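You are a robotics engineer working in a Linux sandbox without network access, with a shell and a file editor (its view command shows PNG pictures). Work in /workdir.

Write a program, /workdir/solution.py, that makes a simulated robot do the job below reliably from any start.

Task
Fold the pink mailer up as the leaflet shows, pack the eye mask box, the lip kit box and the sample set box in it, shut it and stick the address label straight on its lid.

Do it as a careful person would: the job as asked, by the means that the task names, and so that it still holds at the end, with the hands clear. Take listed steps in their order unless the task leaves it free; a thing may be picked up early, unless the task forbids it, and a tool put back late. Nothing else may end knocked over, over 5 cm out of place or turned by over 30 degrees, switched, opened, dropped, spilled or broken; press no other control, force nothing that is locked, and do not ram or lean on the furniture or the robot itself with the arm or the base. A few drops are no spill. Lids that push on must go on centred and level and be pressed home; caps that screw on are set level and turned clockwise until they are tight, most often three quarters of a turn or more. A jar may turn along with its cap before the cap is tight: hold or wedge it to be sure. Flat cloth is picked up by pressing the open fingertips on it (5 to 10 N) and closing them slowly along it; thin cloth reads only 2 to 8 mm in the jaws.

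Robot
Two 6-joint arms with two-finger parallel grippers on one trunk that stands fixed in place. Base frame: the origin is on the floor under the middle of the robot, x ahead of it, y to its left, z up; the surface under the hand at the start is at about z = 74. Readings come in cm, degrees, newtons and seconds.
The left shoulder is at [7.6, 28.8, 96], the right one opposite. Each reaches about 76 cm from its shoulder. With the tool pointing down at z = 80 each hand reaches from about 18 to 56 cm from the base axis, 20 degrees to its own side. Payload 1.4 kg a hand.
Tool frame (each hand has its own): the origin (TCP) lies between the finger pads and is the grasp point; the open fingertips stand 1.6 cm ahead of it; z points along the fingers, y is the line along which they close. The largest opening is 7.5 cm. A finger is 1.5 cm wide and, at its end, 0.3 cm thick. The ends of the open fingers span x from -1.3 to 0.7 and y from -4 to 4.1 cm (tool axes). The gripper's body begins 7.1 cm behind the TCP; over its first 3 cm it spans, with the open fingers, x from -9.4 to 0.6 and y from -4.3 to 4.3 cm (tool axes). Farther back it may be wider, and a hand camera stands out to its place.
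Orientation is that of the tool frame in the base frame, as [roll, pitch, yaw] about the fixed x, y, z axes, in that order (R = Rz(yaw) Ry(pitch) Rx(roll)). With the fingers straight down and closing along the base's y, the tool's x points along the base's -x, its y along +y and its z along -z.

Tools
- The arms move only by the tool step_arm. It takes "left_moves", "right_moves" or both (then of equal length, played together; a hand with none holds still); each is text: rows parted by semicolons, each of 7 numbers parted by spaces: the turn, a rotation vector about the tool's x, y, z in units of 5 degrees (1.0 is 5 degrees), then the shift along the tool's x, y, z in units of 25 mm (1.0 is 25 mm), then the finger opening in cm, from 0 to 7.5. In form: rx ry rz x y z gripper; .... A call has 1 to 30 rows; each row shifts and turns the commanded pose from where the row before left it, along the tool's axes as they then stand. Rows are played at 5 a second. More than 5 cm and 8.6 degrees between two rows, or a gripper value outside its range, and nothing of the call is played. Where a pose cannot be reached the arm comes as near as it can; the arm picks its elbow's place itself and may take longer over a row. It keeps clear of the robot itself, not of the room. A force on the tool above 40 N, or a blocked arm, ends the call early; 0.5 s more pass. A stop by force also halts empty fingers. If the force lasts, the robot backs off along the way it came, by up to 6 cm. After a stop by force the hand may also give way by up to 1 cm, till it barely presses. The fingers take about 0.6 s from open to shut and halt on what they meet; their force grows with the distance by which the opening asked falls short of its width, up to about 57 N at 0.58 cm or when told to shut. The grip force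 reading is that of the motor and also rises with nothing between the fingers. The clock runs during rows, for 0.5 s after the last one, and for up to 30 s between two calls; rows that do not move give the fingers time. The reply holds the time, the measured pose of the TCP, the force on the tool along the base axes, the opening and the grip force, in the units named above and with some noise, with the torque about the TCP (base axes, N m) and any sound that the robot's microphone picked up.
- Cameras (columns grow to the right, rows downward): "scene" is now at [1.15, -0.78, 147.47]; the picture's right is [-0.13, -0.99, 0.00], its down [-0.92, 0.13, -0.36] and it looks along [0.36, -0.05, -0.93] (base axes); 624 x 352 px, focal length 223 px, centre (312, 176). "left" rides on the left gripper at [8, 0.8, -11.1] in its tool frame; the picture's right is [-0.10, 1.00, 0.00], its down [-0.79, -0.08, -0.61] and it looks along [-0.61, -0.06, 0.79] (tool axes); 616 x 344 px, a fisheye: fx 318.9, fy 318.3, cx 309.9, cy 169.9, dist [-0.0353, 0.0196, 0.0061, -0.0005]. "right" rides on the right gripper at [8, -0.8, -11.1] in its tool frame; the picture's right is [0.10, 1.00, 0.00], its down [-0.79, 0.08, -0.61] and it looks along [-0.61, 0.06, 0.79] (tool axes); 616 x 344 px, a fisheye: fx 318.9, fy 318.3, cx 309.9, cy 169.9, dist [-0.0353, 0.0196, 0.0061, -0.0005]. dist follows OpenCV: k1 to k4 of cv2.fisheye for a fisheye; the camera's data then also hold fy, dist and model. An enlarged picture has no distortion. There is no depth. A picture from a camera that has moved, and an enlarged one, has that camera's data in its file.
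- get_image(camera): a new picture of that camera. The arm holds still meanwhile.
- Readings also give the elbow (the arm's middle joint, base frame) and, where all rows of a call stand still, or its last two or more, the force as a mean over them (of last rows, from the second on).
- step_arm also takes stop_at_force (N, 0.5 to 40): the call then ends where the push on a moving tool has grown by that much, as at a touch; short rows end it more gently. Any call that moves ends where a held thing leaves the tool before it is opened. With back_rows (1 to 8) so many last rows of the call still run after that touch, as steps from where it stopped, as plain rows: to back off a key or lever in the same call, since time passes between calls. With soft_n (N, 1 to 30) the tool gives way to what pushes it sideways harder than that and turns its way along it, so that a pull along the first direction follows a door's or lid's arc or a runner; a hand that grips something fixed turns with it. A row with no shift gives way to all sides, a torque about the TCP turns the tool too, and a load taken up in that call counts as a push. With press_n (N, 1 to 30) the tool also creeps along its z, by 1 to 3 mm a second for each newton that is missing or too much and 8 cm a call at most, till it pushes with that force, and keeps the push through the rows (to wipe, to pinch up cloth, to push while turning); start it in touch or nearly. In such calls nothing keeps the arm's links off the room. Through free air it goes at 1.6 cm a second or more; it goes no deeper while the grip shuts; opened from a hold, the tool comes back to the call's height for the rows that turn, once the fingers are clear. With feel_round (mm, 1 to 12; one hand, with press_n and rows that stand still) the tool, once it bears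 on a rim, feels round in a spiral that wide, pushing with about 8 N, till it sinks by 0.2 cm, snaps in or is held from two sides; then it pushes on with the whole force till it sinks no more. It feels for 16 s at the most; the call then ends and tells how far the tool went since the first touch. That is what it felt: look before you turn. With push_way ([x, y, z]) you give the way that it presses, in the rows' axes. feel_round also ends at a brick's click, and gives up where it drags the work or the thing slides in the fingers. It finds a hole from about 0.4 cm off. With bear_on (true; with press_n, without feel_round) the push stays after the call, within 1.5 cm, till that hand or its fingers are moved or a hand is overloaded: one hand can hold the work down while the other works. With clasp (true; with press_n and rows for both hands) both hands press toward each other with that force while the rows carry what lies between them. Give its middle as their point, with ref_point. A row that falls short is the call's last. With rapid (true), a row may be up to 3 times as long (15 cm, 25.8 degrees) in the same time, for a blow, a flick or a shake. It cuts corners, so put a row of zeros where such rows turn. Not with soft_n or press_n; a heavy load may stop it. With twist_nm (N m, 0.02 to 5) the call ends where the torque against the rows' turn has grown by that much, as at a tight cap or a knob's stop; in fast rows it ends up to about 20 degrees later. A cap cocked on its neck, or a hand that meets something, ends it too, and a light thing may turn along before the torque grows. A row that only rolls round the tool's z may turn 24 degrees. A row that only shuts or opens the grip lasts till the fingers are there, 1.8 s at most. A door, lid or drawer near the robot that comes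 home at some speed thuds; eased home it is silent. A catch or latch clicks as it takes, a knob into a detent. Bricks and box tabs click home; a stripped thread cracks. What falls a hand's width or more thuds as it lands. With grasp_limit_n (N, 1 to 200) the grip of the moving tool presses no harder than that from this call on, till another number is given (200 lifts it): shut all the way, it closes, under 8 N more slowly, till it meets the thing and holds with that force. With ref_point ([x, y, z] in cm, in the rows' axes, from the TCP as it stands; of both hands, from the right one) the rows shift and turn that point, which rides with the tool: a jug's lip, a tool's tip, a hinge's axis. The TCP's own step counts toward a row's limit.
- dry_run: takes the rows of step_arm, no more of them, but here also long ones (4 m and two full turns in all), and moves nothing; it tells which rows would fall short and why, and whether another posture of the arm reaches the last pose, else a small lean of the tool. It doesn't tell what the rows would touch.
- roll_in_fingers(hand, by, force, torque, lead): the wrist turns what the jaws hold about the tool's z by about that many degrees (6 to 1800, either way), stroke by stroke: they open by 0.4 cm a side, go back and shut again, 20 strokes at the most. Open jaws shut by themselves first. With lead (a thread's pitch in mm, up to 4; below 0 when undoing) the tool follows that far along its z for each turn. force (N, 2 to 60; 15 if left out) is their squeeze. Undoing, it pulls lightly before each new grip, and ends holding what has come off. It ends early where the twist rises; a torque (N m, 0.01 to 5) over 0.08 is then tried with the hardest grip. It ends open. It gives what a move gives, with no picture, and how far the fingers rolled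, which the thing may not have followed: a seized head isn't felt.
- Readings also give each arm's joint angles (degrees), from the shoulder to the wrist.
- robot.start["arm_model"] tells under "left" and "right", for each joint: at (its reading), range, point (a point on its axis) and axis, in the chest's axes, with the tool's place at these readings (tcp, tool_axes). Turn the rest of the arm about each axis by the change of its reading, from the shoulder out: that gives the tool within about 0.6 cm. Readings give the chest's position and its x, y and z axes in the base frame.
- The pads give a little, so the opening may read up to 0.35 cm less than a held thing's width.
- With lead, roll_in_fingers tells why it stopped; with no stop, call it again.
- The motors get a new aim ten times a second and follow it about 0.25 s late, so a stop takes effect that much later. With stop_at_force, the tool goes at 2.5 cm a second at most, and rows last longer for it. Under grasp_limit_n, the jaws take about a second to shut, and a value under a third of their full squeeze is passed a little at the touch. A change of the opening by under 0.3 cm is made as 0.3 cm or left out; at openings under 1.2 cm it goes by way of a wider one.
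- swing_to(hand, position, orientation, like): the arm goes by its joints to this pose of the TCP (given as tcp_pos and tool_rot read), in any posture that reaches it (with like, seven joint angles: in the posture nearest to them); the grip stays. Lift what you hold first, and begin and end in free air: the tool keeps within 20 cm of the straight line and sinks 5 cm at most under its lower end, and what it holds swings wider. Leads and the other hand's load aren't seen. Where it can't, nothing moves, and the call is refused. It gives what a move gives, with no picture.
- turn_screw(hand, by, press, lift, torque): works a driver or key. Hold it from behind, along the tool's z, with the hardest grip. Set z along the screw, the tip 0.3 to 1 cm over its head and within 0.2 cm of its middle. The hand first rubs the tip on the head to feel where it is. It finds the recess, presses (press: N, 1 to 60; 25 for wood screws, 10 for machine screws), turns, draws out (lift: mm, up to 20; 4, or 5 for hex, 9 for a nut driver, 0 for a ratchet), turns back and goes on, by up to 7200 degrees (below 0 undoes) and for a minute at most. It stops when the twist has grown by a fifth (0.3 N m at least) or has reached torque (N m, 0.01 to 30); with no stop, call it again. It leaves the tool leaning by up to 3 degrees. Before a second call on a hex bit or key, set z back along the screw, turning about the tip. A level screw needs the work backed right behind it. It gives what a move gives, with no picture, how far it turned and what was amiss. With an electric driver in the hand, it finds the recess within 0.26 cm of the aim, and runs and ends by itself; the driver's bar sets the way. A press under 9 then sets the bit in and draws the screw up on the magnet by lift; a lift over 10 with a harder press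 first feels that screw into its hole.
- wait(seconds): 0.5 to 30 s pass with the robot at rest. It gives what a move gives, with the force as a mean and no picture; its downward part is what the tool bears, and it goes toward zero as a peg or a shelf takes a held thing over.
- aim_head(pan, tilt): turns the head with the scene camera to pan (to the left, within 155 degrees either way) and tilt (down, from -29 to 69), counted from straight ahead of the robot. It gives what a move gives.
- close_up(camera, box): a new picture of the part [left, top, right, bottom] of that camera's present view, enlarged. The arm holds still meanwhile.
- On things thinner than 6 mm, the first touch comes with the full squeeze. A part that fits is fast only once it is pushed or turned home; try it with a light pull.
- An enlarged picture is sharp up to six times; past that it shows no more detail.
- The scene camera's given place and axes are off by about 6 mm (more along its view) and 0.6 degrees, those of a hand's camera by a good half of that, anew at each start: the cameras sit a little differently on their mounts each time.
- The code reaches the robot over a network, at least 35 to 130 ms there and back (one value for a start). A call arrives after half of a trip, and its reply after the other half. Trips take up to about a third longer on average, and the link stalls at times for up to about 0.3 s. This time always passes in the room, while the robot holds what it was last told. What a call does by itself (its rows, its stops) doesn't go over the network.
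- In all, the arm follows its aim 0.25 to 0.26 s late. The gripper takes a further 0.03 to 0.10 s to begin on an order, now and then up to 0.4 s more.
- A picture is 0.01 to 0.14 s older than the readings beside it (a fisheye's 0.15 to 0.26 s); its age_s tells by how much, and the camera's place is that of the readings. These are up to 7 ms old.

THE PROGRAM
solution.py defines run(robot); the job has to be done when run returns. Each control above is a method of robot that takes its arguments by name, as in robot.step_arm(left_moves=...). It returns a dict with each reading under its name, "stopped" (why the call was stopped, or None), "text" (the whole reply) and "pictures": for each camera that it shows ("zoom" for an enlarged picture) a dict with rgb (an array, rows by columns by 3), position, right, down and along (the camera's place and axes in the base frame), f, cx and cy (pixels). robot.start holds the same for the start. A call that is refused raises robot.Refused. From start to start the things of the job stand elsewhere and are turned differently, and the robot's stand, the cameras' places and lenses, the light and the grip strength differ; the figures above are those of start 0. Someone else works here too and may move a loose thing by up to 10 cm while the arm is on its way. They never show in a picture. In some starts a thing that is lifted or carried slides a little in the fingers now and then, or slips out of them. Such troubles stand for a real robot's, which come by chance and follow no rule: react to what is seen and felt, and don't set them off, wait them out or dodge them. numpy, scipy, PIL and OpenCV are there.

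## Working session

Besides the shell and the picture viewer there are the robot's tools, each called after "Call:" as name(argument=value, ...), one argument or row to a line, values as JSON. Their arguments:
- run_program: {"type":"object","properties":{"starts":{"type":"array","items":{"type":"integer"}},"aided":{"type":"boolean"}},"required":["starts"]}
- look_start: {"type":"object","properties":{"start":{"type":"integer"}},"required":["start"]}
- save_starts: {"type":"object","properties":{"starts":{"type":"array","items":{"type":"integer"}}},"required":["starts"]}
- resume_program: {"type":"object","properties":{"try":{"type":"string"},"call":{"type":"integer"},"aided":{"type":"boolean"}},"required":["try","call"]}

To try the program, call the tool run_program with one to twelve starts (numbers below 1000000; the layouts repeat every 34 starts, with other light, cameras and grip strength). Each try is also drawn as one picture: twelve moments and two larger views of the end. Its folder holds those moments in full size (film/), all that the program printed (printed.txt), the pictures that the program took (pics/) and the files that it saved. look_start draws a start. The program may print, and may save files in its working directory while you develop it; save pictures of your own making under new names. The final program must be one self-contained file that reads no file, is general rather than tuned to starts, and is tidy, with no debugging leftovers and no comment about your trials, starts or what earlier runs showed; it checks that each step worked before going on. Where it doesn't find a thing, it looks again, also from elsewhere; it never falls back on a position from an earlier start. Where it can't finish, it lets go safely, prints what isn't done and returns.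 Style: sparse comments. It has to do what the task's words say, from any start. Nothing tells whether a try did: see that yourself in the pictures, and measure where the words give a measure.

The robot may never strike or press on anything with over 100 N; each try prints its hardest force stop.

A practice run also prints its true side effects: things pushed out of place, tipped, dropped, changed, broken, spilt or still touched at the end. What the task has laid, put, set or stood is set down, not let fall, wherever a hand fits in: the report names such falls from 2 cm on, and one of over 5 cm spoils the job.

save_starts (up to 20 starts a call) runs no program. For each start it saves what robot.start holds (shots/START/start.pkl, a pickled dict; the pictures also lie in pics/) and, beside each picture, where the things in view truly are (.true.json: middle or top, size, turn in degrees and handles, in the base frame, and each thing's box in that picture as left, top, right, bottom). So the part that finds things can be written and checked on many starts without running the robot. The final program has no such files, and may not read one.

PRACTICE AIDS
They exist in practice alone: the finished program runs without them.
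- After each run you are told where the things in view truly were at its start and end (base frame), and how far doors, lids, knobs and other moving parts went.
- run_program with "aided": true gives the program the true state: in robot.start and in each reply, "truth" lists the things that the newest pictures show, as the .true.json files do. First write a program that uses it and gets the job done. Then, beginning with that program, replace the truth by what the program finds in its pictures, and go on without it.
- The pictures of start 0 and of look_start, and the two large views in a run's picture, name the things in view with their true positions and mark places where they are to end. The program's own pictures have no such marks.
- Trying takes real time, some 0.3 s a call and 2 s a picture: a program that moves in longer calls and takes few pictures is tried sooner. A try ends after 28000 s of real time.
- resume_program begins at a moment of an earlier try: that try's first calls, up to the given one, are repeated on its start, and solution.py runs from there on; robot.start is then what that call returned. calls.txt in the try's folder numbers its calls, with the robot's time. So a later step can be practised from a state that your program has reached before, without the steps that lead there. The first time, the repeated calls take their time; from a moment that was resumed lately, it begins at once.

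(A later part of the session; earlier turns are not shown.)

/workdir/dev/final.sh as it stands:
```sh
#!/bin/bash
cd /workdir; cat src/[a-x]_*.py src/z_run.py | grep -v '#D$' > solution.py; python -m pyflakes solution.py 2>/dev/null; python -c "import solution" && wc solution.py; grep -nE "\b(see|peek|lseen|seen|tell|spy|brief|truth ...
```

```bash
cd /workdir && cut -c1-150 runs/131_start510004/log.txt | head -40
```

```text
      tip right [-21.08   2.54   0.03] [-21.26   3.87  -0.01] [-2.8 -2.8  3.2] [-0.08 -0.12 -0.99]
   LOOK 218 (38.8,-12.8,-80) moved [-0.2 -1. ] 2 share 0.56/147   | 
   front regained 0.24
   LOOK 224 (43.6,-4.2,-102) moved [ 1.6 -1.2] -3 share 0.68/96  front=68 back=69 lid=-1 earBR=92 wingR=-6 | 
   front again 0.24
   back ear 0.21
   SEE 229 pulled 
   LOOK 232 (43.8,-4.5,-102) moved [ 0.2 -0.2] 0 share 0.65/88  front=90 back=76 earBR=90 earFR=92 | 
   both ears 0.3 4.4
   LOOK 240 (43.8,-4.4,-102) moved [0.  0.1] -0 share 0.67/106  back=77 lid=-1 | 
   LOOK 242 (43.8,-4.4,-102) moved [-0.  0.] 0 share 0.71/117  back=82 lid=-1 | 
   LOOK 244 (43.8,-4.4,-102) moved [0. 0.] -0 share 0.68/114  back=85 lid=-1 | 
   dragged 0.33 4.8 96.7661296428009
   clamped 0.24 [8.35 0.48 1.79]
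   LOOK 248 (43.8,-4.4,-102) moved [0. 0.] 0 share 0.82/174  front=89 back=85 lid=-1 | 
CASE (35, -13, -55)
   LOOK 250 (40.1,-7.2,-87) moved [-0.4  0.1] -1 share 0.81/163  front=89 back=85 lid=-1 | 
   LOOK 252 (37.1,-10.5,-71) moved [-0.4 -0.3] -0 share 0.84/162  front=92 back=85 lid=-1 | 
   LOOK 254 (34.5,-13.2,-54) moved [-0.5 -0.2] 1 share 0.49/88  front=88 back=85 lid=-1 | 
   LOOK 257 (34.6,-13.1,-54) moved [0. 0.] 0 share 0.66/170  front=52 back=80 | 
   LOOK 258 (34.6,-13.1,-54) moved [ 0. -0.] -0 share 0.68/175  front=52 back=79 lid=-0 earBR=90 earFR=90 earBL=1 earFL=1 | 
      tip right [-17.41   2.07   0.25] [-15.01   0.97  -0.01] [-1.1  5.2  3.4] [ 0.04  0.06 -1.  ]
   LOOK 263 (38.2,-18.6,-50) moved [-1.3  0.8] -2 share 0.51/130   | 
FAILED ~~~~~^^^^^
  File "solution.py", line 1787, in regain_front_wall
    reach_for(job, left, lambda m: front_pose(m, angle, 5.5, -1.2))
    ~~~~~~~~~^^^^^^^^^^^^^^^^^^^^^^^^^^^^^^^^^^^^^^^^^^^^^^^^^^^^^^
  File "solution.py", line 1415, in reach_for
    shove(job, Mailer.lying(44, np.clip(job.m.t[1], -14, -2), np.clip(job.m.yaw, -110, -75)))
    ~~~~~^^^^^^^^^^^^^^^^^^^^^^^^^^^^^^^^^^^^^^^^^^^^^^^^^^^^^^^^^^^^^^^^^^^^^^^^^^^^^^^^^^^^
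  File "solution.py", line 1405, in shove
    raise Failed("the mailer cannot be brought within reach")
<run_path>.Failed: the mailer cannot be brought within reach

SAVED end call 263 t None
```

```bash
cd /workdir && dev/final.sh; awk 'length>120' solution.py; cp solution.py dev/final_132.py; rm -rf dev/src_132; cp -r src dev/src_132
```

```text
  2483  14826 115894 solution.py
```

Call:
run_program(
  starts=[172,173,174,175,176,177,178,179,180,181,182,202],
)

```text
start 172: the program ran to its end; ended at 671 s after 294 calls; force stops 0; side effects: none; picture: runs/132_start172/film.png
truly, at the start (base frame, cm): pink mailer middle [37.9, -0.3, 74.1], turned -75.0 degrees; eye mask box middle [31.5, -22.7, 74.8], turned -128.0 degrees; pink mailer inside top [38.3, -0.2, 74.3], turned -75.0 degrees; lip kit box middle [46.1, -30.5, 74.8], turned -76.0 degrees; sample set box middle [66.7, -17.3, 74.8], turned 161.0 degrees; address label middle [47.1, 41.1, 81.5], turned -82.0 degrees; pink mailer left outer wall middle [34.7, 11.8, 74.1], turned to -0.0 degrees (shut 90.0, open 0.0); pink mailer right front ear middle [32.2, -13.8, 74.1], turned to -0.0 degrees (shut 90.0, open 0.0); pink mailer left front ear middle [26.3, 8.7, 74.1], turned to -0.0 degrees (shut 90.0, open 0.0); pink mailer left wall top middle [33.8, 15.1, 74.1], turned to 0.0 degrees (shut 90.0, open 0.0); pink mailer right wall top middle [42.0, -15.8, 74.1], turned to 0.0 degrees (shut 90.0, open 0.0); pink mailer right inner wall middle [42.8, -19.1, 74.1], turned to 0.0 degrees (shut 90.0, open 0.0); pink mailer right outer wall middle [41.1, -12.4, 74.1], turned to -0.0 degrees (shut 90.0, open 0.0); pink mailer left inner wall middle [33.0, 18.5, 74.1], turned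 to 0.0 degrees (shut 90.0, open 0.0); pink mailer front wall middle [29.2, -2.6, 74.1], turned to 0.0 degrees (shut 90.0, open 0.0); pink mailer left back ear middle [43.6, 13.2, 74.1], turned to 0.0 degrees (shut 90.0, open 0.0)
truly, at the end (base frame, cm): pink mailer middle [42.5, 6.8, 74.1], turned -82.0 degrees; address label middle [43.3, 5.4, 80.4], turned -82.0 degrees; label feeder middle [50.6, 41.6, 77.7], turned -82.0 degrees; pink mailer left wall top middle [41.3, 15.8, 80.5], turned to 82.1 degrees (shut 90.0, open 0.0); pink mailer left front ear middle [38.0, 15.3, 77.2], turned to 89.5 degrees (shut 90.0, open 0.0); pink mailer left outer wall middle [41.2, 16.1, 77.3], turned to 89.6 degrees (shut 90.0, open 0.0); pink mailer left inner wall middle [41.3, 15.4, 77.4], turned to 97.2 degrees (shut 90.0, open 0.0); pink mailer left lid wing middle [41.5, 14.4, 77.9], turned to 103.1 degrees (shut 90.0, open 0.0)
truly, parts that move: pink mailer left outer wall turns from 90 (shut) to 0 (open) degrees: -0 at the start, -0 to 90.4 on the way, 89.6 at the end; pink mailer right front ear turns from 90 (shut) to 0 (open) degrees: -0 at the start, -0 to 172 on the way, 89.5 at the end; pink mailer left front ear turns from 90 (shut) to 0 (open) degrees: -0 at the start, -0 to 158 on the way, 89.5 at the end; pink mailer left wall top turns from 90 (shut) to 0 (open) degrees: 0 at the start, 0 to 99.4 on the way, 82.1 at the end; pink mailer right wall top turns from 90 (shut) to 0 (open) degrees: 0 at the start, 0 to 99.3 on the way, 82.5 at the end; pink mailer right inner wall turns from 90 (shut) to 0 (open) degrees: 0 at the start, 0 to 103.6 on the way, 96.8 at the end; pink mailer right outer wall turns from 90 (shut) to 0 (open) degrees: -0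 at the start, -1.7 to 90.4 on the way, 89.6 at the end; pink mailer left inner wall turns from 90 (shut) to 0 (open) degrees: 0 at the start, 0 to 109.6 on the way, 97.2 at the end
The mailer is folded, packed, shut and labelled.

start 173: the program ran to its end; ended at 708 s after 303 calls; force stops 0; side effects: none; picture: runs/132_start173/film.png
truly, at the start (base frame, cm): pink mailer middle [41.5, 2.6, 74.1], turned 124.0 degrees; eye mask box middle [24.2, -31.2, 74.8], turned 8.0 degrees; pink mailer inside top [41.2, 2.4, 74.3], turned 124.0 degrees; lip kit box middle [45.0, -27.3, 74.8], turned -180.0 degrees; sample set box middle [55.2, -24.7, 74.8], turned -53.0 degrees; address label middle [29.7, 32.4, 81.5], turned -87.0 degrees; pink mailer left lid wing middle [32.3, -16.1, 74.1], turned to 0.0 degrees (shut 90.0, open 0.0); pink mailer right outer wall middle [34.6, 13.1, 74.1], turned to -0.0 degrees (shut 90.0, open 0.0); pink mailer right back ear middle [27.7, 7.4, 74.1], turned to 0.0 degrees (shut 90.0, open 0.0); pink mailer right wall top middle [32.7, 16.0, 74.1], turned to 0.0 degrees (shut 90.0, open 0.0); pink mailer left back ear middle [40.5, -12.0, 74.1], turned to 0.0 degrees (shut 90.0, open 0.0); pink mailer back wall middle [34.0, -2.4, 74.1], turned to -0.0 degrees (shut 90.0, open 0.0); pink mailer right inner wall middle [30.8, 18.8, 74.1], turned to 0.0 degrees (shut 90.0, open 0.0); pink mailer right front ear middle [42.5, 17.2, 74.1], turned to -0.0 degrees (shut 90.0, open 0.0); pink mailer right lid wing middle [20.7, 1.5, 74.1], turned to 0.0 degrees (shut 90.0, open 0.0); pink mailer lid middle [26.5, -7.3, 74.1], turned to -0.0 degrees (shut 90.0, open 0.0)
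truly, at the end (base frame, cm): pink mailer middle [44.1, 6.6, 74.1], turned -83.0 degrees; address label middle [44.6, 5.0, 80.4], turned -82.0 degrees; label feeder middle [33.3, 32.7, 77.7], turned -87.0 degrees; mailer leaflet middle [58.4, 41.1, 87.3], turned -90.0 degrees; pink mailer left wall top middle [43.1, 15.6, 80.5], turned to 83.8 degrees (shut 90.0, open 0.0); pink mailer left outer wall middle [43.0, 15.9, 77.3], turned to 89.6 degrees (shut 90.0, open 0.0); pink mailer left inner wall middle [43.1, 15.2, 77.4], turned to 95.5 degrees (shut 90.0, open 0.0); pink mailer left lid wing middle [43.3, 14.2, 77.9], turned to 103.1 degrees (shut 90.0, open 0.0)
truly, parts that move: pink mailer left lid wing turns from 90 (shut) to 0 (open) degrees: 0 at the start, -1.4 to 172 on the way, 103.1 at the end; pink mailer right outer wall turns from 90 (shut) to 0 (open) degrees: -0 at the start, -3.4 to 90.4 on the way, 89.6 at the end; pink mailer right back ear turns from 90 (shut) to 0 (open) degrees: 0 at the start, -1.4 to 154.5 on the way, 89.5 at the end; pink mailer right wall top turns from 90 (shut) to 0 (open) degrees: 0 at the start, 0 to 98.9 on the way, 83.2 at the end; pink mailer left back ear turns from 90 (shut) to 0 (open) degrees: 0 at the start, -1.2 to 162.1 on the way, 89.5 at the end; pink mailer back wall turns from 90 (shut) to 0 (open) degrees: -0 at the start, -0.8 to 138.1 on the way, 90.9 at the end; pink mailer right inner wall turns from 90 (shut) to 0 (open) degrees: 0 at the start, 0 to 109.8 on the way, 96.1 at the end; pink mailer right front ear turns from 90 (shut) to 0 (open) degrees: -0 at the start, -0 to 172 on the way, 89.5 at the end
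The mailer is folded, packed, shut and labelled.

start 174: the program ran to its end; ended at 730 s after 315 calls; force stops 0; side effects: none; picture: runs/132_start174/film.png
truly, at the start (base frame, cm): pink mailer middle [36.7, -5.0, 74.1], turned -91.0 degrees; eye mask box middle [46.0, -43.1, 74.8], turned -52.0 degrees; pink mailer inside top [37.1, -5.0, 74.3], turned -91.0 degrees; lip kit box middle [29.1, -38.5, 74.8], turned -45.0 degrees; sample set box middle [51.3, -26.3, 74.8], turned 76.0 degrees; address label middle [39.3, 32.5, 81.5], turned -111.0 degrees; label feeder middle [42.6, 31.2, 77.7], turned -111.0 degrees; pink mailer right inner wall middle [36.3, -24.4, 74.1], turned to 0.0 degrees (shut 90.0, open 0.0); pink mailer right wall top middle [36.4, -21.0, 74.1], turned to 0.0 degrees (shut 90.0, open 0.0); pink mailer right front ear middle [27.5, -16.5, 74.1], turned to -0.0 degrees (shut 90.0, open 0.0); pink mailer right outer wall middle [36.4, -17.5, 74.1], turned to -0.0 degrees (shut 90.0, open 0.0); pink mailer left inner wall middle [37.0, 14.4, 74.1], turned to 0.0 degrees (shut 90.0, open 0.0); mailer leaflet middle [63.4, 36.2, 87.3], turned -90.0 degrees; pink mailer right back ear middle [45.4, -16.8, 74.1], turned to 0.0 degrees (shut 90.0, open 0.0); pink mailer left wall top middle [36.9, 11.0, 74.1], turned to 0.0 degrees (shut 90.0, open 0.0); pink mailer front wall middle [27.6, -4.9, 74.1], turned to 0.0 degrees (shut 90.0, open 0.0)
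truly, at the end (base frame, cm): pink mailer middle [43.5, 6.8, 74.1], turned -81.0 degrees; address label middle [43.8, 5.2, 80.4], turned -81.0 degrees; label feeder middle [42.6, 31.2, 77.7], turned -111.0 degrees; pink mailer left wall top middle [42.0, 15.7, 80.5], turned to 83.5 degrees (shut 90.0, open 0.0); pink mailer left front ear middle [38.7, 15.2, 77.2], turned to 89.5 degrees (shut 90.0, open 0.0); pink mailer left outer wall middle [41.9, 16.1, 77.3], turned to 89.6 degrees (shut 90.0, open 0.0); pink mailer left inner wall middle [42.1, 15.4, 77.4], turned to 95.9 degrees (shut 90.0, open 0.0); pink mailer left lid wing middle [42.3, 14.4, 77.9], turned to 103.1 degrees (shut 90.0, open 0.0); mailer leaflet middle [63.4, 36.2, 87.3], turned -90.0 degrees
truly, parts that move: pink mailer right inner wall turns from 90 (shut) to 0 (open) degrees: 0 at the start, 0 to 106.2 on the way, 98 at the end; pink mailer right wall top turns from 90 (shut) to 0 (open) degrees: 0 at the start, 0 to 98.5 on the way, 81.3 at the end; pink mailer right front ear turns from 90 (shut) to 0 (open) degrees: -0 at the start, -0 to 172 on the way, 89.5 at the end; pink mailer right outer wall turns from 90 (shut) to 0 (open) degrees: -0 at the start, -3 to 90.4 on the way, 89.6 at the end; pink mailer left inner wall turns from 90 (shut) to 0 (open) degrees: 0 at the start, 0 to 106.1 on the way, 95.9 at the end; pink mailer right back ear turns from 90 (shut) to 0 (open) degrees: 0 at the start, 0 to 152 on the way, 89.5 at the end; pink mailer left wall top turns from 90 (shut) to 0 (open) degrees: 0 at the start, 0 to 99 on the way, 83.5 at the end; pink mailer front wall turns from 90 (shut) to 0 (open) degrees: 0 at the start, 0 to 89.5 on the way, 89.3 at the end
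The mailer is folded, packed, shut and labelled.

start 175: the program ran to its end; ended at 684 s after 304 calls; force stops 0; side effects: none; picture: runs/132_start175/film.png
truly, at the start (base frame, cm): pink mailer middle [33.0, -2.2, 74.1], turned -109.0 degrees; eye mask box middle [24.2, -36.3, 74.8], turned 22.0 degrees; pink mailer inside top [33.3, -2.3, 74.3], turned -109.0 degrees; lip kit box middle [36.4, -29.7, 74.8], turned -155.0 degrees; sample set box middle [53.1, -34.4, 74.8], turned -57.0 degrees; address label middle [30.9, 36.2, 81.5], turned -103.0 degrees; pink mailer front wall middle [24.4, 0.7, 74.1], turned to 0.0 degrees (shut 90.0, open 0.0); pink mailer left front ear middle [28.2, 11.7, 74.1], turned to -0.0 degrees (shut 90.0, open 0.0); pink mailer right inner wall middle [26.7, -20.6, 74.1], turned to 0.0 degrees (shut 90.0, open 0.0); pink mailer right wall top middle [27.8, -17.3, 74.1], turned to 0.0 degrees (shut 90.0, open 0.0); pink mailer left outer wall middle [37.0, 9.7, 74.1], turned to -0.0 degrees (shut 90.0, open 0.0); pink mailer right outer wall middle [29.0, -14.0, 74.1], turned to -0.0 degrees (shut 90.0, open 0.0); pink mailer right back ear middle [37.7, -16.1, 74.1], turned to 0.0 degrees (shut 90.0, open 0.0); pink mailer left wall top middle [38.1, 13.0, 74.1], turned to 0.0 degrees (shut 90.0, open 0.0); pink mailer left inner wall middle [39.2, 16.2, 74.1], turned to 0.0 degrees (shut 90.0, open 0.0); pink mailer right front ear middle [20.8, -10.3, 74.1], turned to -0.0 degrees (shut 90.0, open 0.0)
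truly, at the end (base frame, cm): pink mailer middle [42.6, -2.4, 74.1], turned -97.0 degrees; address label middle [41.8, -4.5, 80.4], turned -97.0 degrees; label feeder middle [34.3, 35.3, 77.7], turned -103.0 degrees; mailer leaflet middle [58.1, 33.0, 87.3], turned -89.0 degrees; pink mailer right wall top middle [41.5, -11.4, 80.5], turned to 83.1 degrees (shut 90.0, open 0.0); pink mailer right front ear middle [38.2, -10.9, 77.2], turned to 89.8 degrees (shut 90.0, open 0.0); pink mailer right outer wall middle [41.4, -11.7, 77.3], turned to 89.6 degrees (shut 90.0, open 0.0); pink mailer right inner wall middle [41.5, -11.0, 77.4], turned to 96.2 degrees (shut 90.0, open 0.0); pink mailer right lid wing middle [41.7, -10.0, 77.9], turned to 103.1 degrees (shut 90.0, open 0.0)
truly, parts that move: pink mailer front wall turns from 90 (shut) to 0 (open) degrees: 0 at the start, 0 to 90.9 on the way, 89.4 at the end; pink mailer left front ear turns from 90 (shut) to 0 (open) degrees: -0 at the start, -0 to 167.5 on the way, 90 at the end; pink mailer right inner wall turns from 90 (shut) to 0 (open) degrees: 0 at the start, 0 to 103.8 on the way, 96.2 at the end; pink mailer right wall top turns from 90 (shut) to 0 (open) degrees: 0 at the start, 0 to 98.5 on the way, 83.1 at the end; pink mailer left outer wall turns from 90 (shut) to 0 (open) degrees: -0 at the start, -0 to 90.7 on the way, 89.7 at the end; pink mailer right outer wall turns from 90 (shut) to 0 (open) degrees: -0 at the start, -1.9 to 90.4 on the way, 89.6 at the end; pink mailer right back ear turns from 90 (shut) to 0 (open) degrees: 0 at the start, -1.4 to 160.2 on the way, 90 at the end; pink mailer left wall top turns from 90 (shut) to 0 (open) degrees: 0 at the start, 0 to 85 on the way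, 78.2 at the end
The mailer is folded, packed, shut and labelled.

start 176: the program ran to its end; ended at 666 s after 291 calls; force stops 0; side effects: none; picture: runs/132_start176/film.png
truly, at the start (base frame, cm): pink mailer middle [23.9, 6.4, 74.1], turned -94.0 degrees; eye mask box middle [40.1, -33.2, 74.8], turned -136.0 degrees; pink mailer inside top [24.3, 6.4, 74.3], turned -94.0 degrees; lip kit box middle [24.3, -38.7, 74.8], turned -130.0 degrees; sample set box middle [33.4, -16.1, 74.8], turned 48.0 degrees; address label middle [30.5, 43.0, 81.5], turned -116.0 degrees; pink mailer back wall middle [32.9, 5.8, 74.1], turned to -0.0 degrees (shut 90.0, open 0.0); pink mailer left back ear middle [33.6, 17.4, 74.1], turned to 0.0 degrees (shut 90.0, open 0.0); pink mailer lid middle [41.8, 5.2, 74.1], turned to -0.0 degrees (shut 90.0, open 0.0); pink mailer left outer wall middle [24.7, 18.9, 74.1], turned to -0.0 degrees (shut 90.0, open 0.0); pink mailer left lid wing middle [42.6, 15.7, 74.1], turned to 0.0 degrees (shut 90.0, open 0.0); pink mailer left wall top middle [25.0, 22.4, 74.1], turned to 0.0 degrees (shut 90.0, open 0.0); pink mailer right back ear middle [32.0, -5.8, 74.1], turned to 0.0 degrees (shut 90.0, open 0.0); pink mailer left inner wall middle [25.2, 25.8, 74.1], turned to 0.0 degrees (shut 90.0, open 0.0); pink mailer front wall middle [14.9, 7.1, 74.1], turned to -0.0 degrees (shut 90.0, open 0.0); pink mailer right lid wing middle [41.1, -5.3, 74.1], turned to 0.0 degrees (shut 90.0, open 0.0)
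truly, at the end (base frame, cm): pink mailer middle [43.2, -1.4, 74.1], turned -108.0 degrees; address label middle [42.2, -3.5, 80.4], turned -107.0 degrees; label feeder middle [33.7, 41.5, 77.7], turned -116.0 degrees; mailer leaflet middle [58.1, 40.4, 87.3], turned -91.0 degrees; pink mailer right wall top middle [40.4, -10.0, 80.5], turned to 81.1 degrees (shut 90.0, open 0.0); pink mailer right outer wall middle [40.3, -10.3, 77.3], turned to 89.6 degrees (shut 90.0, open 0.0); pink mailer right front ear middle [37.3, -9.0, 77.2], turned to 89.5 degrees (shut 90.0, open 0.0); pink mailer right inner wall middle [40.5, -9.7, 77.5], turned to 98.2 degrees (shut 90.0, open 0.0); pink mailer right lid wing middle [40.9, -8.8, 77.9], turned to 103.1 degrees (shut 90.0, open 0.0)
truly, parts that move: pink mailer back wall turns from 90 (shut) to 0 (open) degrees: -0 at the start, -1.1 to 137.5 on the way, 91 at the end; pink mailer left back ear turns from 90 (shut) to 0 (open) degrees: 0 at the start, -1.1 to 163.1 on the way, 89.5 at the end; pink mailer lid turns from 90 (shut) to 0 (open) degrees: -0 at the start, -2.7 to 91.3 on the way, 91.3 at the end; pink mailer left outer wall turns from 90 (shut) to 0 (open) degrees: -0 at the start, -0 to 90.4 on the way, 89.6 at the end; pink mailer left lid wing turns from 90 (shut) to 0 (open) degrees: 0 at the start, -1.3 to 172 on the way, 103 at the end; pink mailer left wall top turns from 90 (shut) to 0 (open) degrees: 0 at the start, 0 to 98.1 on the way, 82.2 at the end; pink mailer right back ear turns from 90 (shut) to 0 (open) degrees: 0 at the start, -0.5 to 152 on the way, 89.5 at the end; pink mailer left inner wall turns from 90 (shut) to 0 (open) degrees: 0 at the start, 0 to 101.7 on the way, 97.1 at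 the end
The mailer is folded, packed, shut and labelled.

start 177: the program ran to its end; ended at 671 s after 291 calls; force stops 0; side effects: none; picture: runs/132_start177/film.png
truly, at the start (base frame, cm): pink mailer middle [31.3, 10.9, 74.1], turned -86.0 degrees; eye mask box middle [51.9, -9.0, 74.8], turned -11.0 degrees; pink mailer inside top [31.7, 10.9, 74.3], turned -86.0 degrees; lip kit box middle [30.5, -30.5, 74.8], turned -5.0 degrees; sample set box middle [45.9, -24.3, 74.8], turned -78.0 degrees; address label middle [39.5, 49.3, 81.5], turned -55.0 degrees; pink mailer front wall middle [22.3, 10.2, 74.1], turned to 0.0 degrees (shut 90.0, open 0.0); pink mailer left outer wall middle [30.4, 23.3, 74.1], turned to -0.0 degrees (shut 90.0, open 0.0); pink mailer back wall middle [40.3, 11.5, 74.1], turned to -0.0 degrees (shut 90.0, open 0.0); pink mailer left front ear middle [21.6, 21.8, 74.1], turned to -0.0 degrees (shut 90.0, open 0.0); pink mailer left back ear middle [39.4, 23.1, 74.1], turned to 0.0 degrees (shut 90.0, open 0.0); pink mailer left wall top middle [30.2, 26.8, 74.1], turned to 0.0 degrees (shut 90.0, open 0.0); pink mailer right outer wall middle [32.1, -1.6, 74.1], turned to -0.0 degrees (shut 90.0, open 0.0); pink mailer right front ear middle [23.2, -1.4, 74.1], turned to -0.0 degrees (shut 90.0, open 0.0); pink mailer left inner wall middle [29.9, 30.2, 74.1], turned to 0.0 degrees (shut 90.0, open 0.0); pink mailer right back ear middle [41.0, -0.1, 74.1], turned to 0.0 degrees (shut 90.0, open 0.0)
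truly, at the end (base frame, cm): pink mailer middle [43.4, 6.7, 74.1], turned -80.0 degrees; address label middle [43.9, 4.3, 80.4], turned -80.0 degrees; label feeder middle [42.4, 51.3, 77.7], turned -55.0 degrees; pink mailer left wall top middle [41.8, 15.6, 80.5], turned to 84.1 degrees (shut 90.0, open 0.0); pink mailer left outer wall middle [41.8, 15.9, 77.3], turned to 89.6 degrees (shut 90.0, open 0.0); pink mailer left inner wall middle [41.9, 15.2, 77.4], turned to 95.2 degrees (shut 90.0, open 0.0); pink mailer left lid wing middle [42.2, 14.2, 77.9], turned to 103.1 degrees (shut 90.0, open 0.0); mailer leaflet middle [62.8, 52.1, 87.3], turned -89.0 degrees
truly, parts that move: pink mailer front wall turns from 90 (shut) to 0 (open) degrees: 0 at the start, 0 to 89.5 on the way, 89.4 at the end; pink mailer left outer wall turns from 90 (shut) to 0 (open) degrees: -0 at the start, -0 to 90.5 on the way, 89.6 at the end; pink mailer back wall turns from 90 (shut) to 0 (open) degrees: -0 at the start, -1.2 to 136.9 on the way, 91 at the end; pink mailer left front ear turns from 90 (shut) to 0 (open) degrees: -0 at the start, -0 to 160.2 on the way, 89.5 at the end; pink mailer left back ear turns from 90 (shut) to 0 (open) degrees: 0 at the start, -1.2 to 168 on the way, 89.5 at the end; pink mailer left wall top turns from 90 (shut) to 0 (open) degrees: 0 at the start, 0 to 98.2 on the way, 84.1 at the end; pink mailer right outer wall turns from 90 (shut) to 0 (open) degrees: -0 at the start, -2.6 to 90.4 on the way, 89.6 at the end; pink mailer right front ear turns from 90 (shut) to 0 (open) degrees: -0 at the start, -0 to 172 on the way, 89.5 at the end
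The mailer is folded, packed, shut and labelled.

start 178: the program ran to its end; ended at 711 s after 305 calls; force stops 0; side effects: none; picture: runs/132_start178/film.png
truly, at the start (base frame, cm): pink mailer middle [46.8, -4.6, 74.1], turned -7.0 degrees; eye mask box middle [30.7, -37.2, 74.8], turned -133.0 degrees; pink mailer inside top [46.9, -4.2, 74.3], turned -7.0 degrees; lip kit box middle [44.9, -32.1, 74.8], turned 125.0 degrees; sample set box middle [34.8, -22.1, 74.8], turned 162.0 degrees; address label middle [37.2, 43.9, 81.5], turned -91.0 degrees; pink mailer left back ear middle [36.3, 5.5, 74.1], turned to 0.0 degrees (shut 90.0, open 0.0); pink mailer left inner wall middle [27.6, -2.4, 74.1], turned to 0.0 degrees (shut 90.0, open 0.0); pink mailer left wall top middle [31.0, -2.8, 74.1], turned to 0.0 degrees (shut 90.0, open 0.0); pink mailer left outer wall middle [34.4, -3.2, 74.1], turned to -0.0 degrees (shut 90.0, open 0.0); pink mailer left lid wing middle [38.4, 14.5, 74.1], turned to 0.0 degrees (shut 90.0, open 0.0); pink mailer back wall middle [47.9, 4.4, 74.1], turned to -0.0 degrees (shut 90.0, open 0.0); pink mailer left front ear middle [34.3, -12.2, 74.1], turned to -0.0 degrees (shut 90.0, open 0.0); pink mailer lid middle [48.9, 13.2, 74.1], turned to -0.0 degrees (shut 90.0, open 0.0); pink mailer front wall middle [45.8, -13.6, 74.1], turned to 0.0 degrees (shut 90.0, open 0.0); pink mailer tuck flap middle [49.9, 21.7, 74.1], turned to -0.0 degrees (shut 90.0, open 0.0)
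truly, at the end (base frame, cm): pink mailer middle [47.5, -0.3, 74.1], turned -98.0 degrees; address label middle [47.1, -2.1, 80.4], turned -98.0 degrees; label feeder middle [40.7, 43.9, 77.7], turned -91.0 degrees; mailer leaflet middle [62.2, 46.7, 87.3], turned -88.0 degrees; pink mailer right wall top middle [46.2, -9.3, 80.5], turned to 82.3 degrees (shut 90.0, open 0.0)
truly, parts that move: pink mailer left back ear turns from 90 (shut) to 0 (open) degrees: 0 at the start, -0.7 to 165.5 on the way, 90.1 at the end; pink mailer left inner wall turns from 90 (shut) to 0 (open) degrees: 0 at the start, 0 to 108.9 on the way, 94.1 at the end; pink mailer left wall top turns from 90 (shut) to 0 (open) degrees: 0 at the start, 0 to 98.4 on the way, 85.3 at the end; pink mailer left outer wall turns from 90 (shut) to 0 (open) degrees: -0 at the start, -0 to 90.6 on the way, 89.6 at the end; pink mailer left lid wing turns from 90 (shut) to 0 (open) degrees: 0 at the start, -1.3 to 172 on the way, 103 at the end; pink mailer back wall turns from 90 (shut) to 0 (open) degrees: -0 at the start, -1 to 136.8 on the way, 91 at the end; pink mailer left front ear turns from 90 (shut) to 0 (open) degrees: -0 at the start, -0 to 168.7 on the way, 90 at the end; pink mailer lid turns from 90 (shut) to 0 (open) degrees: -0 at the start, -3.2 to 91.3 on the way, 91.3 at the end
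The mailer is folded, packed, shut and labelled.

start 179: the program ran to its end; ended at 634 s after 275 calls; force stops 0; side effects: none; picture: runs/132_start179/film.png
truly, at the start (base frame, cm): pink mailer middle [43.9, 5.1, 74.1], turned -77.0 degrees; eye mask box middle [36.2, -18.3, 74.8], turned 75.0 degrees; pink mailer inside top [44.3, 5.2, 74.3], turned -77.0 degrees; lip kit box middle [49.4, -34.8, 74.8], turned 86.0 degrees; sample set box middle [58.5, -29.7, 74.8], turned 117.0 degrees; address label middle [43.5, 49.9, 81.5], turned -95.0 degrees; label feeder middle [47.0, 49.5, 77.7], turned -95.0 degrees; pink mailer left inner wall middle [39.6, 24.0, 74.1], turned to 0.0 degrees (shut 90.0, open 0.0); pink mailer left wall top middle [40.4, 20.7, 74.1], turned to 0.0 degrees (shut 90.0, open 0.0); pink mailer left front ear middle [32.6, 14.5, 74.1], turned to -0.0 degrees (shut 90.0, open 0.0); pink mailer left outer wall middle [41.1, 17.3, 74.1], turned to -0.0 degrees (shut 90.0, open 0.0); pink mailer left back ear middle [50.0, 18.4, 74.1], turned to 0.0 degrees (shut 90.0, open 0.0); mailer leaflet middle [66.7, 51.6, 87.3], turned -93.0 degrees
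truly, at the end (base frame, cm): pink mailer middle [46.6, 0.4, 74.1], turned -97.0 degrees; address label middle [46.1, -1.8, 80.4], turned -98.0 degrees; label feeder middle [47.0, 49.5, 77.7], turned -95.0 degrees; pink mailer right wall top middle [45.5, -8.6, 80.5], turned to 83.0 degrees (shut 90.0, open 0.0)
truly, parts that move: pink mailer left inner wall turns from 90 (shut) to 0 (open) degrees: 0 at the start, 0 to 105.1 on the way, 96.4 at the end; pink mailer left wall top turns from 90 (shut) to 0 (open) degrees: 0 at the start, 0 to 98.4 on the way, 82.9 at the end; pink mailer left front ear turns from 90 (shut) to 0 (open) degrees: -0 at the start, -0 to 167.8 on the way, 90 at the end; pink mailer left outer wall turns from 90 (shut) to 0 (open) degrees: -0 at the start, -0 to 90.4 on the way, 89.6 at the end; pink mailer left back ear turns from 90 (shut) to 0 (open) degrees: 0 at the start, -0.8 to 155.4 on the way, 89.8 at the end; pink mailer front wall turns from 90 (shut) to 0 (open) degrees: 0 at the start, 0 to 89.5 on the way, 89.4 at the end; pink mailer right front ear turns from 90 (shut) to 0 (open) degrees: -0 at the start, -0 to 172 on the way, 89.7 at the end; pink mailer right outer wall turns from 90 (shut) to 0 (open) degrees: -0 at the start, -2.7 to 90.4 on the way, 89.6 at the end
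The mailer is folded, packed, shut and labelled.

start 180: the program ran to its end; ended at 691 s after 302 calls; force stops 0; side effects: none; picture: runs/132_start180/film.png
truly, at the start (base frame, cm): pink mailer middle [34.0, 19.6, 74.1], turned -98.0 degrees; eye mask box middle [31.1, -13.4, 74.8], turned 109.0 degrees; pink mailer inside top [34.4, 19.6, 74.3], turned -98.0 degrees; lip kit box middle [32.4, -26.3, 74.8], turned -60.0 degrees; sample set box middle [54.7, -2.1, 74.8], turned 85.0 degrees; address label middle [34.7, 56.2, 81.5], turned -57.0 degrees; pink mailer left front ear middle [26.9, 32.4, 74.1], turned to -0.0 degrees (shut 90.0, open 0.0); pink mailer right inner wall middle [31.1, 0.4, 74.1], turned to 0.0 degrees (shut 90.0, open 0.0); pink mailer left outer wall middle [35.8, 32.0, 74.1], turned to -0.0 degrees (shut 90.0, open 0.0); pink mailer right wall top middle [31.6, 3.8, 74.1], turned to 0.0 degrees (shut 90.0, open 0.0); pink mailer left wall top middle [36.3, 35.4, 74.1], turned to 0.0 degrees (shut 90.0, open 0.0); pink mailer front wall middle [25.1, 20.9, 74.1], turned to -0.0 degrees (shut 90.0, open 0.0); pink mailer left inner wall middle [36.8, 38.8, 74.1], turned to 0.0 degrees (shut 90.0, open 0.0); pink mailer right outer wall middle [32.1, 7.2, 74.1], turned to -0.0 degrees (shut 90.0, open 0.0); pink mailer right front ear middle [23.4, 9.4, 74.1], turned to -0.0 degrees (shut 90.0, open 0.0); pink mailer left back ear middle [44.5, 29.8, 74.1], turned to 0.0 degrees (shut 90.0, open 0.0)
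truly, at the end (base frame, cm): pink mailer middle [43.7, 6.3, 74.1], turned -83.0 degrees; address label middle [44.4, 4.8, 80.4], turned -82.0 degrees; label feeder middle [37.7, 58.1, 77.7], turned -57.0 degrees; pink mailer left wall top middle [42.7, 15.3, 80.5], turned to 80.9 degrees (shut 90.0, open 0.0); pink mailer left front ear middle [39.4, 14.9, 77.2], turned to 89.6 degrees (shut 90.0, open 0.0); pink mailer left outer wall middle [42.6, 15.6, 77.3], turned to 89.6 degrees (shut 90.0, open 0.0); pink mailer left inner wall middle [42.7, 14.9, 77.5], turned to 98.4 degrees (shut 90.0, open 0.0); pink mailer left lid wing middle [42.9, 13.9, 77.9], turned to 103.1 degrees (shut 90.0, open 0.0); mailer leaflet middle [63.2, 56.1, 87.3], turned -86.0 degrees
truly, parts that move: pink mailer left front ear turns from 90 (shut) to 0 (open) degrees: -0 at the start, -0 to 166.4 on the way, 89.6 at the end; pink mailer right inner wall turns from 90 (shut) to 0 (open) degrees: 0 at the start, 0 to 105.9 on the way, 98.5 at the end; pink mailer left outer wall turns from 90 (shut) to 0 (open) degrees: -0 at the start, -0 to 90.8 on the way, 89.6 at the end; pink mailer right wall top turns from 90 (shut) to 0 (open) degrees: 0 at the start, 0 to 99.1 on the way, 80.8 at the end; pink mailer left wall top turns from 90 (shut) to 0 (open) degrees: 0 at the start, 0 to 90.3 on the way, 80.9 at the end; pink mailer front wall turns from 90 (shut) to 0 (open) degrees: -0 at the start, -0 to 89.6 on the way, 89.4 at the end; pink mailer left inner wall turns from 90 (shut) to 0 (open) degrees: 0 at the start, 0 to 110.8 on the way, 98.4 at the end; pink mailer right outer wall turns from 90 (shut) to 0 (open) degrees: -0 at the start, -2.8 to 90.5 on the way, 89.6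 at the end
The mailer is folded, packed, shut and labelled.

start 181: the program ran to its end; ended at 700 s after 308 calls; force stops 0; side effects: none; picture: runs/132_start181/film.png
truly, at the start (base frame, cm): pink mailer middle [31.9, 8.5, 74.1], turned -102.0 degrees; eye mask box middle [34.5, -26.3, 74.8], turned 163.0 degrees; pink mailer inside top [32.3, 8.5, 74.3], turned -102.0 degrees; lip kit box middle [38.7, -14.8, 74.8], turned -117.0 degrees; sample set box middle [58.4, -19.6, 74.8], turned -55.0 degrees; address label middle [25.1, 46.1, 81.5], turned -114.0 degrees; pink mailer front wall middle [23.1, 10.4, 74.1], turned to 0.0 degrees (shut 90.0, open 0.0); pink mailer left outer wall middle [34.5, 20.8, 74.1], turned to -0.0 degrees (shut 90.0, open 0.0); pink mailer back wall middle [40.8, 6.6, 74.1], turned to -0.0 degrees (shut 90.0, open 0.0); pink mailer left front ear middle [25.6, 21.8, 74.1], turned to -0.0 degrees (shut 90.0, open 0.0); pink mailer left wall top middle [35.3, 24.2, 74.1], turned to 0.0 degrees (shut 90.0, open 0.0); pink mailer left back ear middle [43.1, 18.0, 74.1], turned to 0.0 degrees (shut 90.0, open 0.0); pink mailer right outer wall middle [29.3, -3.7, 74.1], turned to -0.0 degrees (shut 90.0, open 0.0); pink mailer right front ear middle [20.7, -0.9, 74.1], turned to -0.0 degrees (shut 90.0, open 0.0); pink mailer left inner wall middle [36.0, 27.5, 74.1], turned to 0.0 degrees (shut 90.0, open 0.0); pink mailer right back ear middle [38.2, -4.7, 74.1], turned to 0.0 degrees (shut 90.0, open 0.0)
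truly, at the end (base frame, cm): pink mailer middle [46.4, -0.2, 74.1], turned -98.0 degrees; address label middle [46.0, -2.2, 80.4], turned -98.0 degrees; label feeder middle [28.4, 44.6, 77.7], turned -114.0 degrees; mailer leaflet middle [56.1, 46.1, 87.3], turned -93.0 degrees; pink mailer right wall top middle [45.1, -9.1, 80.5], turned to 81.0 degrees (shut 90.0, open 0.0)
truly, parts that move: pink mailer front wall turns from 90 (shut) to 0 (open) degrees: 0 at the start, 0 to 90.6 on the way, 89.4 at the end; pink mailer left outer wall turns from 90 (shut) to 0 (open) degrees: -0 at the start, -0 to 90.4 on the way, 90.3 at the end; pink mailer back wall turns from 90 (shut) to 0 (open) degrees: -0 at the start, -0.9 to 137.5 on the way, 90.9 at the end; pink mailer left front ear turns from 90 (shut) to 0 (open) degrees: -0 at the start, -0 to 145.7 on the way, 90 at the end; pink mailer left wall top turns from 90 (shut) to 0 (open) degrees: 0 at the start, 0 to 99.2 on the way, 82.2 at the end; pink mailer left back ear turns from 90 (shut) to 0 (open) degrees: 0 at the start, -0.9 to 147.4 on the way, 89.8 at the end; pink mailer right outer wall turns from 90 (shut) to 0 (open) degrees: -0 at the start, -2.1 to 90.4 on the way, 89.6 at the end; pink mailer right front ear turns from 90 (shut) to 0 (open) degrees: -0 at the start, -0 to 172 on the way, 89.5 at the end
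The mailer is folded, packed, shut and labelled.

start 182: the program ran to its end; ended at 701 s after 332 calls; force stops 0; side effects: none; picture: runs/132_start182/film.png
truly, at the start (base frame, cm): pink mailer middle [38.6, 5.5, 74.1], turned -127.0 degrees; eye mask box middle [31.8, -35.0, 74.8], turned -57.0 degrees; pink mailer inside top [38.9, 5.2, 74.3], turned -127.0 degrees; lip kit box middle [45.5, -26.2, 74.8], turned 126.0 degrees; sample set box middle [32.3, -23.3, 74.8], turned -89.0 degrees; address label middle [23.8, 45.1, 81.5], turned -78.0 degrees; label feeder middle [27.3, 45.8, 77.7], turned -78.0 degrees; pink mailer right inner wall middle [26.9, -10.0, 74.1], turned to 0.0 degrees (shut 90.0, open 0.0); pink mailer right wall top middle [29.0, -7.3, 74.1], turned to 0.0 degrees (shut 90.0, open 0.0); pink mailer right back ear middle [38.7, -9.2, 74.1], turned to 0.0 degrees (shut 90.0, open 0.0); mailer leaflet middle [53.8, 51.1, 87.3], turned -88.0 degrees; pink mailer right outer wall middle [31.1, -4.5, 74.1], turned to -0.0 degrees (shut 90.0, open 0.0); pink mailer right lid wing middle [46.7, -13.8, 74.1], turned to 0.0 degrees (shut 90.0, open 0.0); pink mailer right front ear middle [24.5, 1.6, 74.1], turned to -0.0 degrees (shut 90.0, open 0.0); pink mailer left front ear middle [38.4, 20.1, 74.1], turned to -0.0 degrees (shut 90.0, open 0.0); pink mailer back wall middle [45.8, 0.0, 74.1], turned to -0.0 degrees (shut 90.0, open 0.0)
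truly, at the end (base frame, cm): pink mailer middle [47.1, 0.6, 74.1], turned -96.0 degrees; address label middle [46.6, -1.3, 80.4], turned -96.0 degrees; label feeder middle [27.3, 45.1, 77.7], turned -81.0 degrees; mailer leaflet middle [53.8, 51.1, 87.3], turned -88.0 degrees; pink mailer right wall top middle [46.1, -8.4, 80.5], turned to 81.4 degrees (shut 90.0, open 0.0); pink mailer right front ear middle [42.8, -8.0, 77.2], turned to 89.8 degrees (shut 90.0, open 0.0)
truly, parts that move: pink mailer right inner wall turns from 90 (shut) to 0 (open) degrees: 0 at the start, 0 to 106.6 on the way, 97.9 at the end; pink mailer right wall top turns from 90 (shut) to 0 (open) degrees: 0 at the start, 0 to 99.1 on the way, 81.4 at the end; pink mailer right back ear turns from 90 (shut) to 0 (open) degrees: 0 at the start, -0.3 to 153.4 on the way, 89.5 at the end; pink mailer right outer wall turns from 90 (shut) to 0 (open) degrees: -0 at the start, -3.9 to 90.4 on the way, 89.6 at the end; pink mailer right lid wing turns from 90 (shut) to 0 (open) degrees: 0 at the start, -22.7 to 172 on the way, 103.1 at the end; pink mailer right front ear turns from 90 (shut) to 0 (open) degrees: -0 at the start, -0 to 172 on the way, 89.8 at the end; pink mailer left front ear turns from 90 (shut) to 0 (open) degrees: -0 at the start, -0 to 166.7 on the way, 90.5 at the end; pink mailer back wall turns from 90 (shut) to 0 (open) degrees: -0 at the start, -1.2 to 137.4 on the way, 90.8 at the end
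The mailer is folded, packed, shut and labelled.

start 202: the program ran to its end; ended at 653 s after 292 calls; force stops 0; side effects: none; picture: runs/132_start202/film.png
truly, at the start (base frame, cm): pink mailer middle [38.5, -10.3, 74.1], turned 4.0 degrees; eye mask box middle [30.5, -40.9, 74.8], turned 5.0 degrees; pink mailer inside top [38.5, -9.9, 74.3], turned 4.0 degrees; lip kit box middle [49.1, -29.9, 74.8], turned -54.0 degrees; sample set box middle [35.2, -30.5, 74.8], turned 167.0 degrees; address label middle [31.5, 38.2, 81.5], turned -90.0 degrees; pink mailer left back ear middle [26.3, -2.2, 74.1], turned to 0.0 degrees (shut 90.0, open 0.0); pink mailer left lid wing middle [26.7, 6.9, 74.1], turned to 0.0 degrees (shut 90.0, open 0.0); pink mailer back wall middle [37.9, -1.2, 74.1], turned to -0.0 degrees (shut 90.0, open 0.0); pink mailer lid middle [37.2, 7.6, 74.1], turned to -0.0 degrees (shut 90.0, open 0.0); pink mailer left outer wall middle [26.0, -11.2, 74.1], turned to -0.0 degrees (shut 90.0, open 0.0); pink mailer left wall top middle [22.6, -11.4, 74.1], turned to 0.0 degrees (shut 90.0, open 0.0); pink mailer left inner wall middle [19.1, -11.7, 74.1], turned to 0.0 degrees (shut 90.0, open 0.0); pink mailer left front ear middle [27.6, -20.0, 74.1], turned to -0.0 degrees (shut 90.0, open 0.0); pink mailer tuck flap middle [36.6, 16.1, 74.1], turned to -0.0 degrees (shut 90.0, open 0.0); pink mailer front wall middle [39.2, -19.3, 74.1], turned to 0.0 degrees (shut 90.0, open 0.0)
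truly, at the end (base frame, cm): pink mailer middle [42.8, 6.1, 74.1], turned -80.0 degrees; address label middle [43.5, 4.7, 80.4], turned -80.0 degrees; label feeder middle [35.1, 38.2, 77.7], turned -90.0 degrees; pink mailer left wall top middle [41.3, 15.0, 80.5], turned to 82.9 degrees (shut 90.0, open 0.0); mailer leaflet middle [58.4, 44.0, 87.3], turned -90.0 degrees; pink mailer left front ear middle [38.0, 14.4, 77.2], turned to 89.6 degrees (shut 90.0, open 0.0); pink mailer left outer wall middle [41.2, 15.3, 77.3], turned to 89.6 degrees (shut 90.0, open 0.0); pink mailer left inner wall middle [41.3, 14.6, 77.4], turned to 96.4 degrees (shut 90.0, open 0.0); pink mailer left lid wing middle [41.6, 13.7, 77.9], turned to 103.1 degrees (shut 90.0, open 0.0)
truly, parts that move: pink mailer left back ear turns from 90 (shut) to 0 (open) degrees: 0 at the start, 0 to 167.3 on the way, 89.6 at the end; pink mailer left lid wing turns from 90 (shut) to 0 (open) degrees: 0 at the start, -1.3 to 172 on the way, 103.1 at the end; pink mailer back wall turns from 90 (shut) to 0 (open) degrees: -0 at the start, -1.3 to 137.2 on the way, 91 at the end; pink mailer lid turns from 90 (shut) to 0 (open) degrees: -0 at the start, -2.7 to 91.4 on the way, 91.3 at the end; pink mailer left outer wall turns from 90 (shut) to 0 (open) degrees: -0 at the start, -0 to 90.6 on the way, 89.6 at the end; pink mailer left wall top turns from 90 (shut) to 0 (open) degrees: 0 at the start, 0 to 98.2 on the way, 82.9 at the end; pink mailer left inner wall turns from 90 (shut) to 0 (open) degrees: 0 at the start, 0 to 110.9 on the way, 96.4 at the end; pink mailer left front ear turns from 90 (shut) to 0 (open) degrees: -0 at the start, -0 to 168.1 on the way, 89.6 at the end
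The mailer is folded, packed, shut and labelled.
```

```bash
cd /workdir && cat dev/ends.py; python dev/ends.py 132
```

```text
import cv2,numpy as np,glob,sys
ims=[]
for d in sorted(glob.glob(f'/workdir/runs/{sys.argv[1]}_*')):
    a=cv2.resize(cv2.imread(sorted(glob.glob(d+'/film/*'))[-1]) if 0 else cv2.imread(d+'/film.png')[410:590,960:1280],(256,144),interpolation=cv2.INTER_AREA)
    b=cv2.resize(cv2.imread(sorted(glob.glob(d+'/pics/*.png'))[-1]),(256,144),interpolation=cv2.INTER_AREA)
    cv2.putText(b,d.split('start')[1],(215,14),0,0.5,(0,255,255),1); ims.append(np.hstack([a,b]))
while len(ims)%3: ims.append(0*ims[0])
cv2.imwrite('/workdir/m1.png',np.vstack([np.hstack(ims[i:i+3]) for i in range(0,len(ims),3)]))
```

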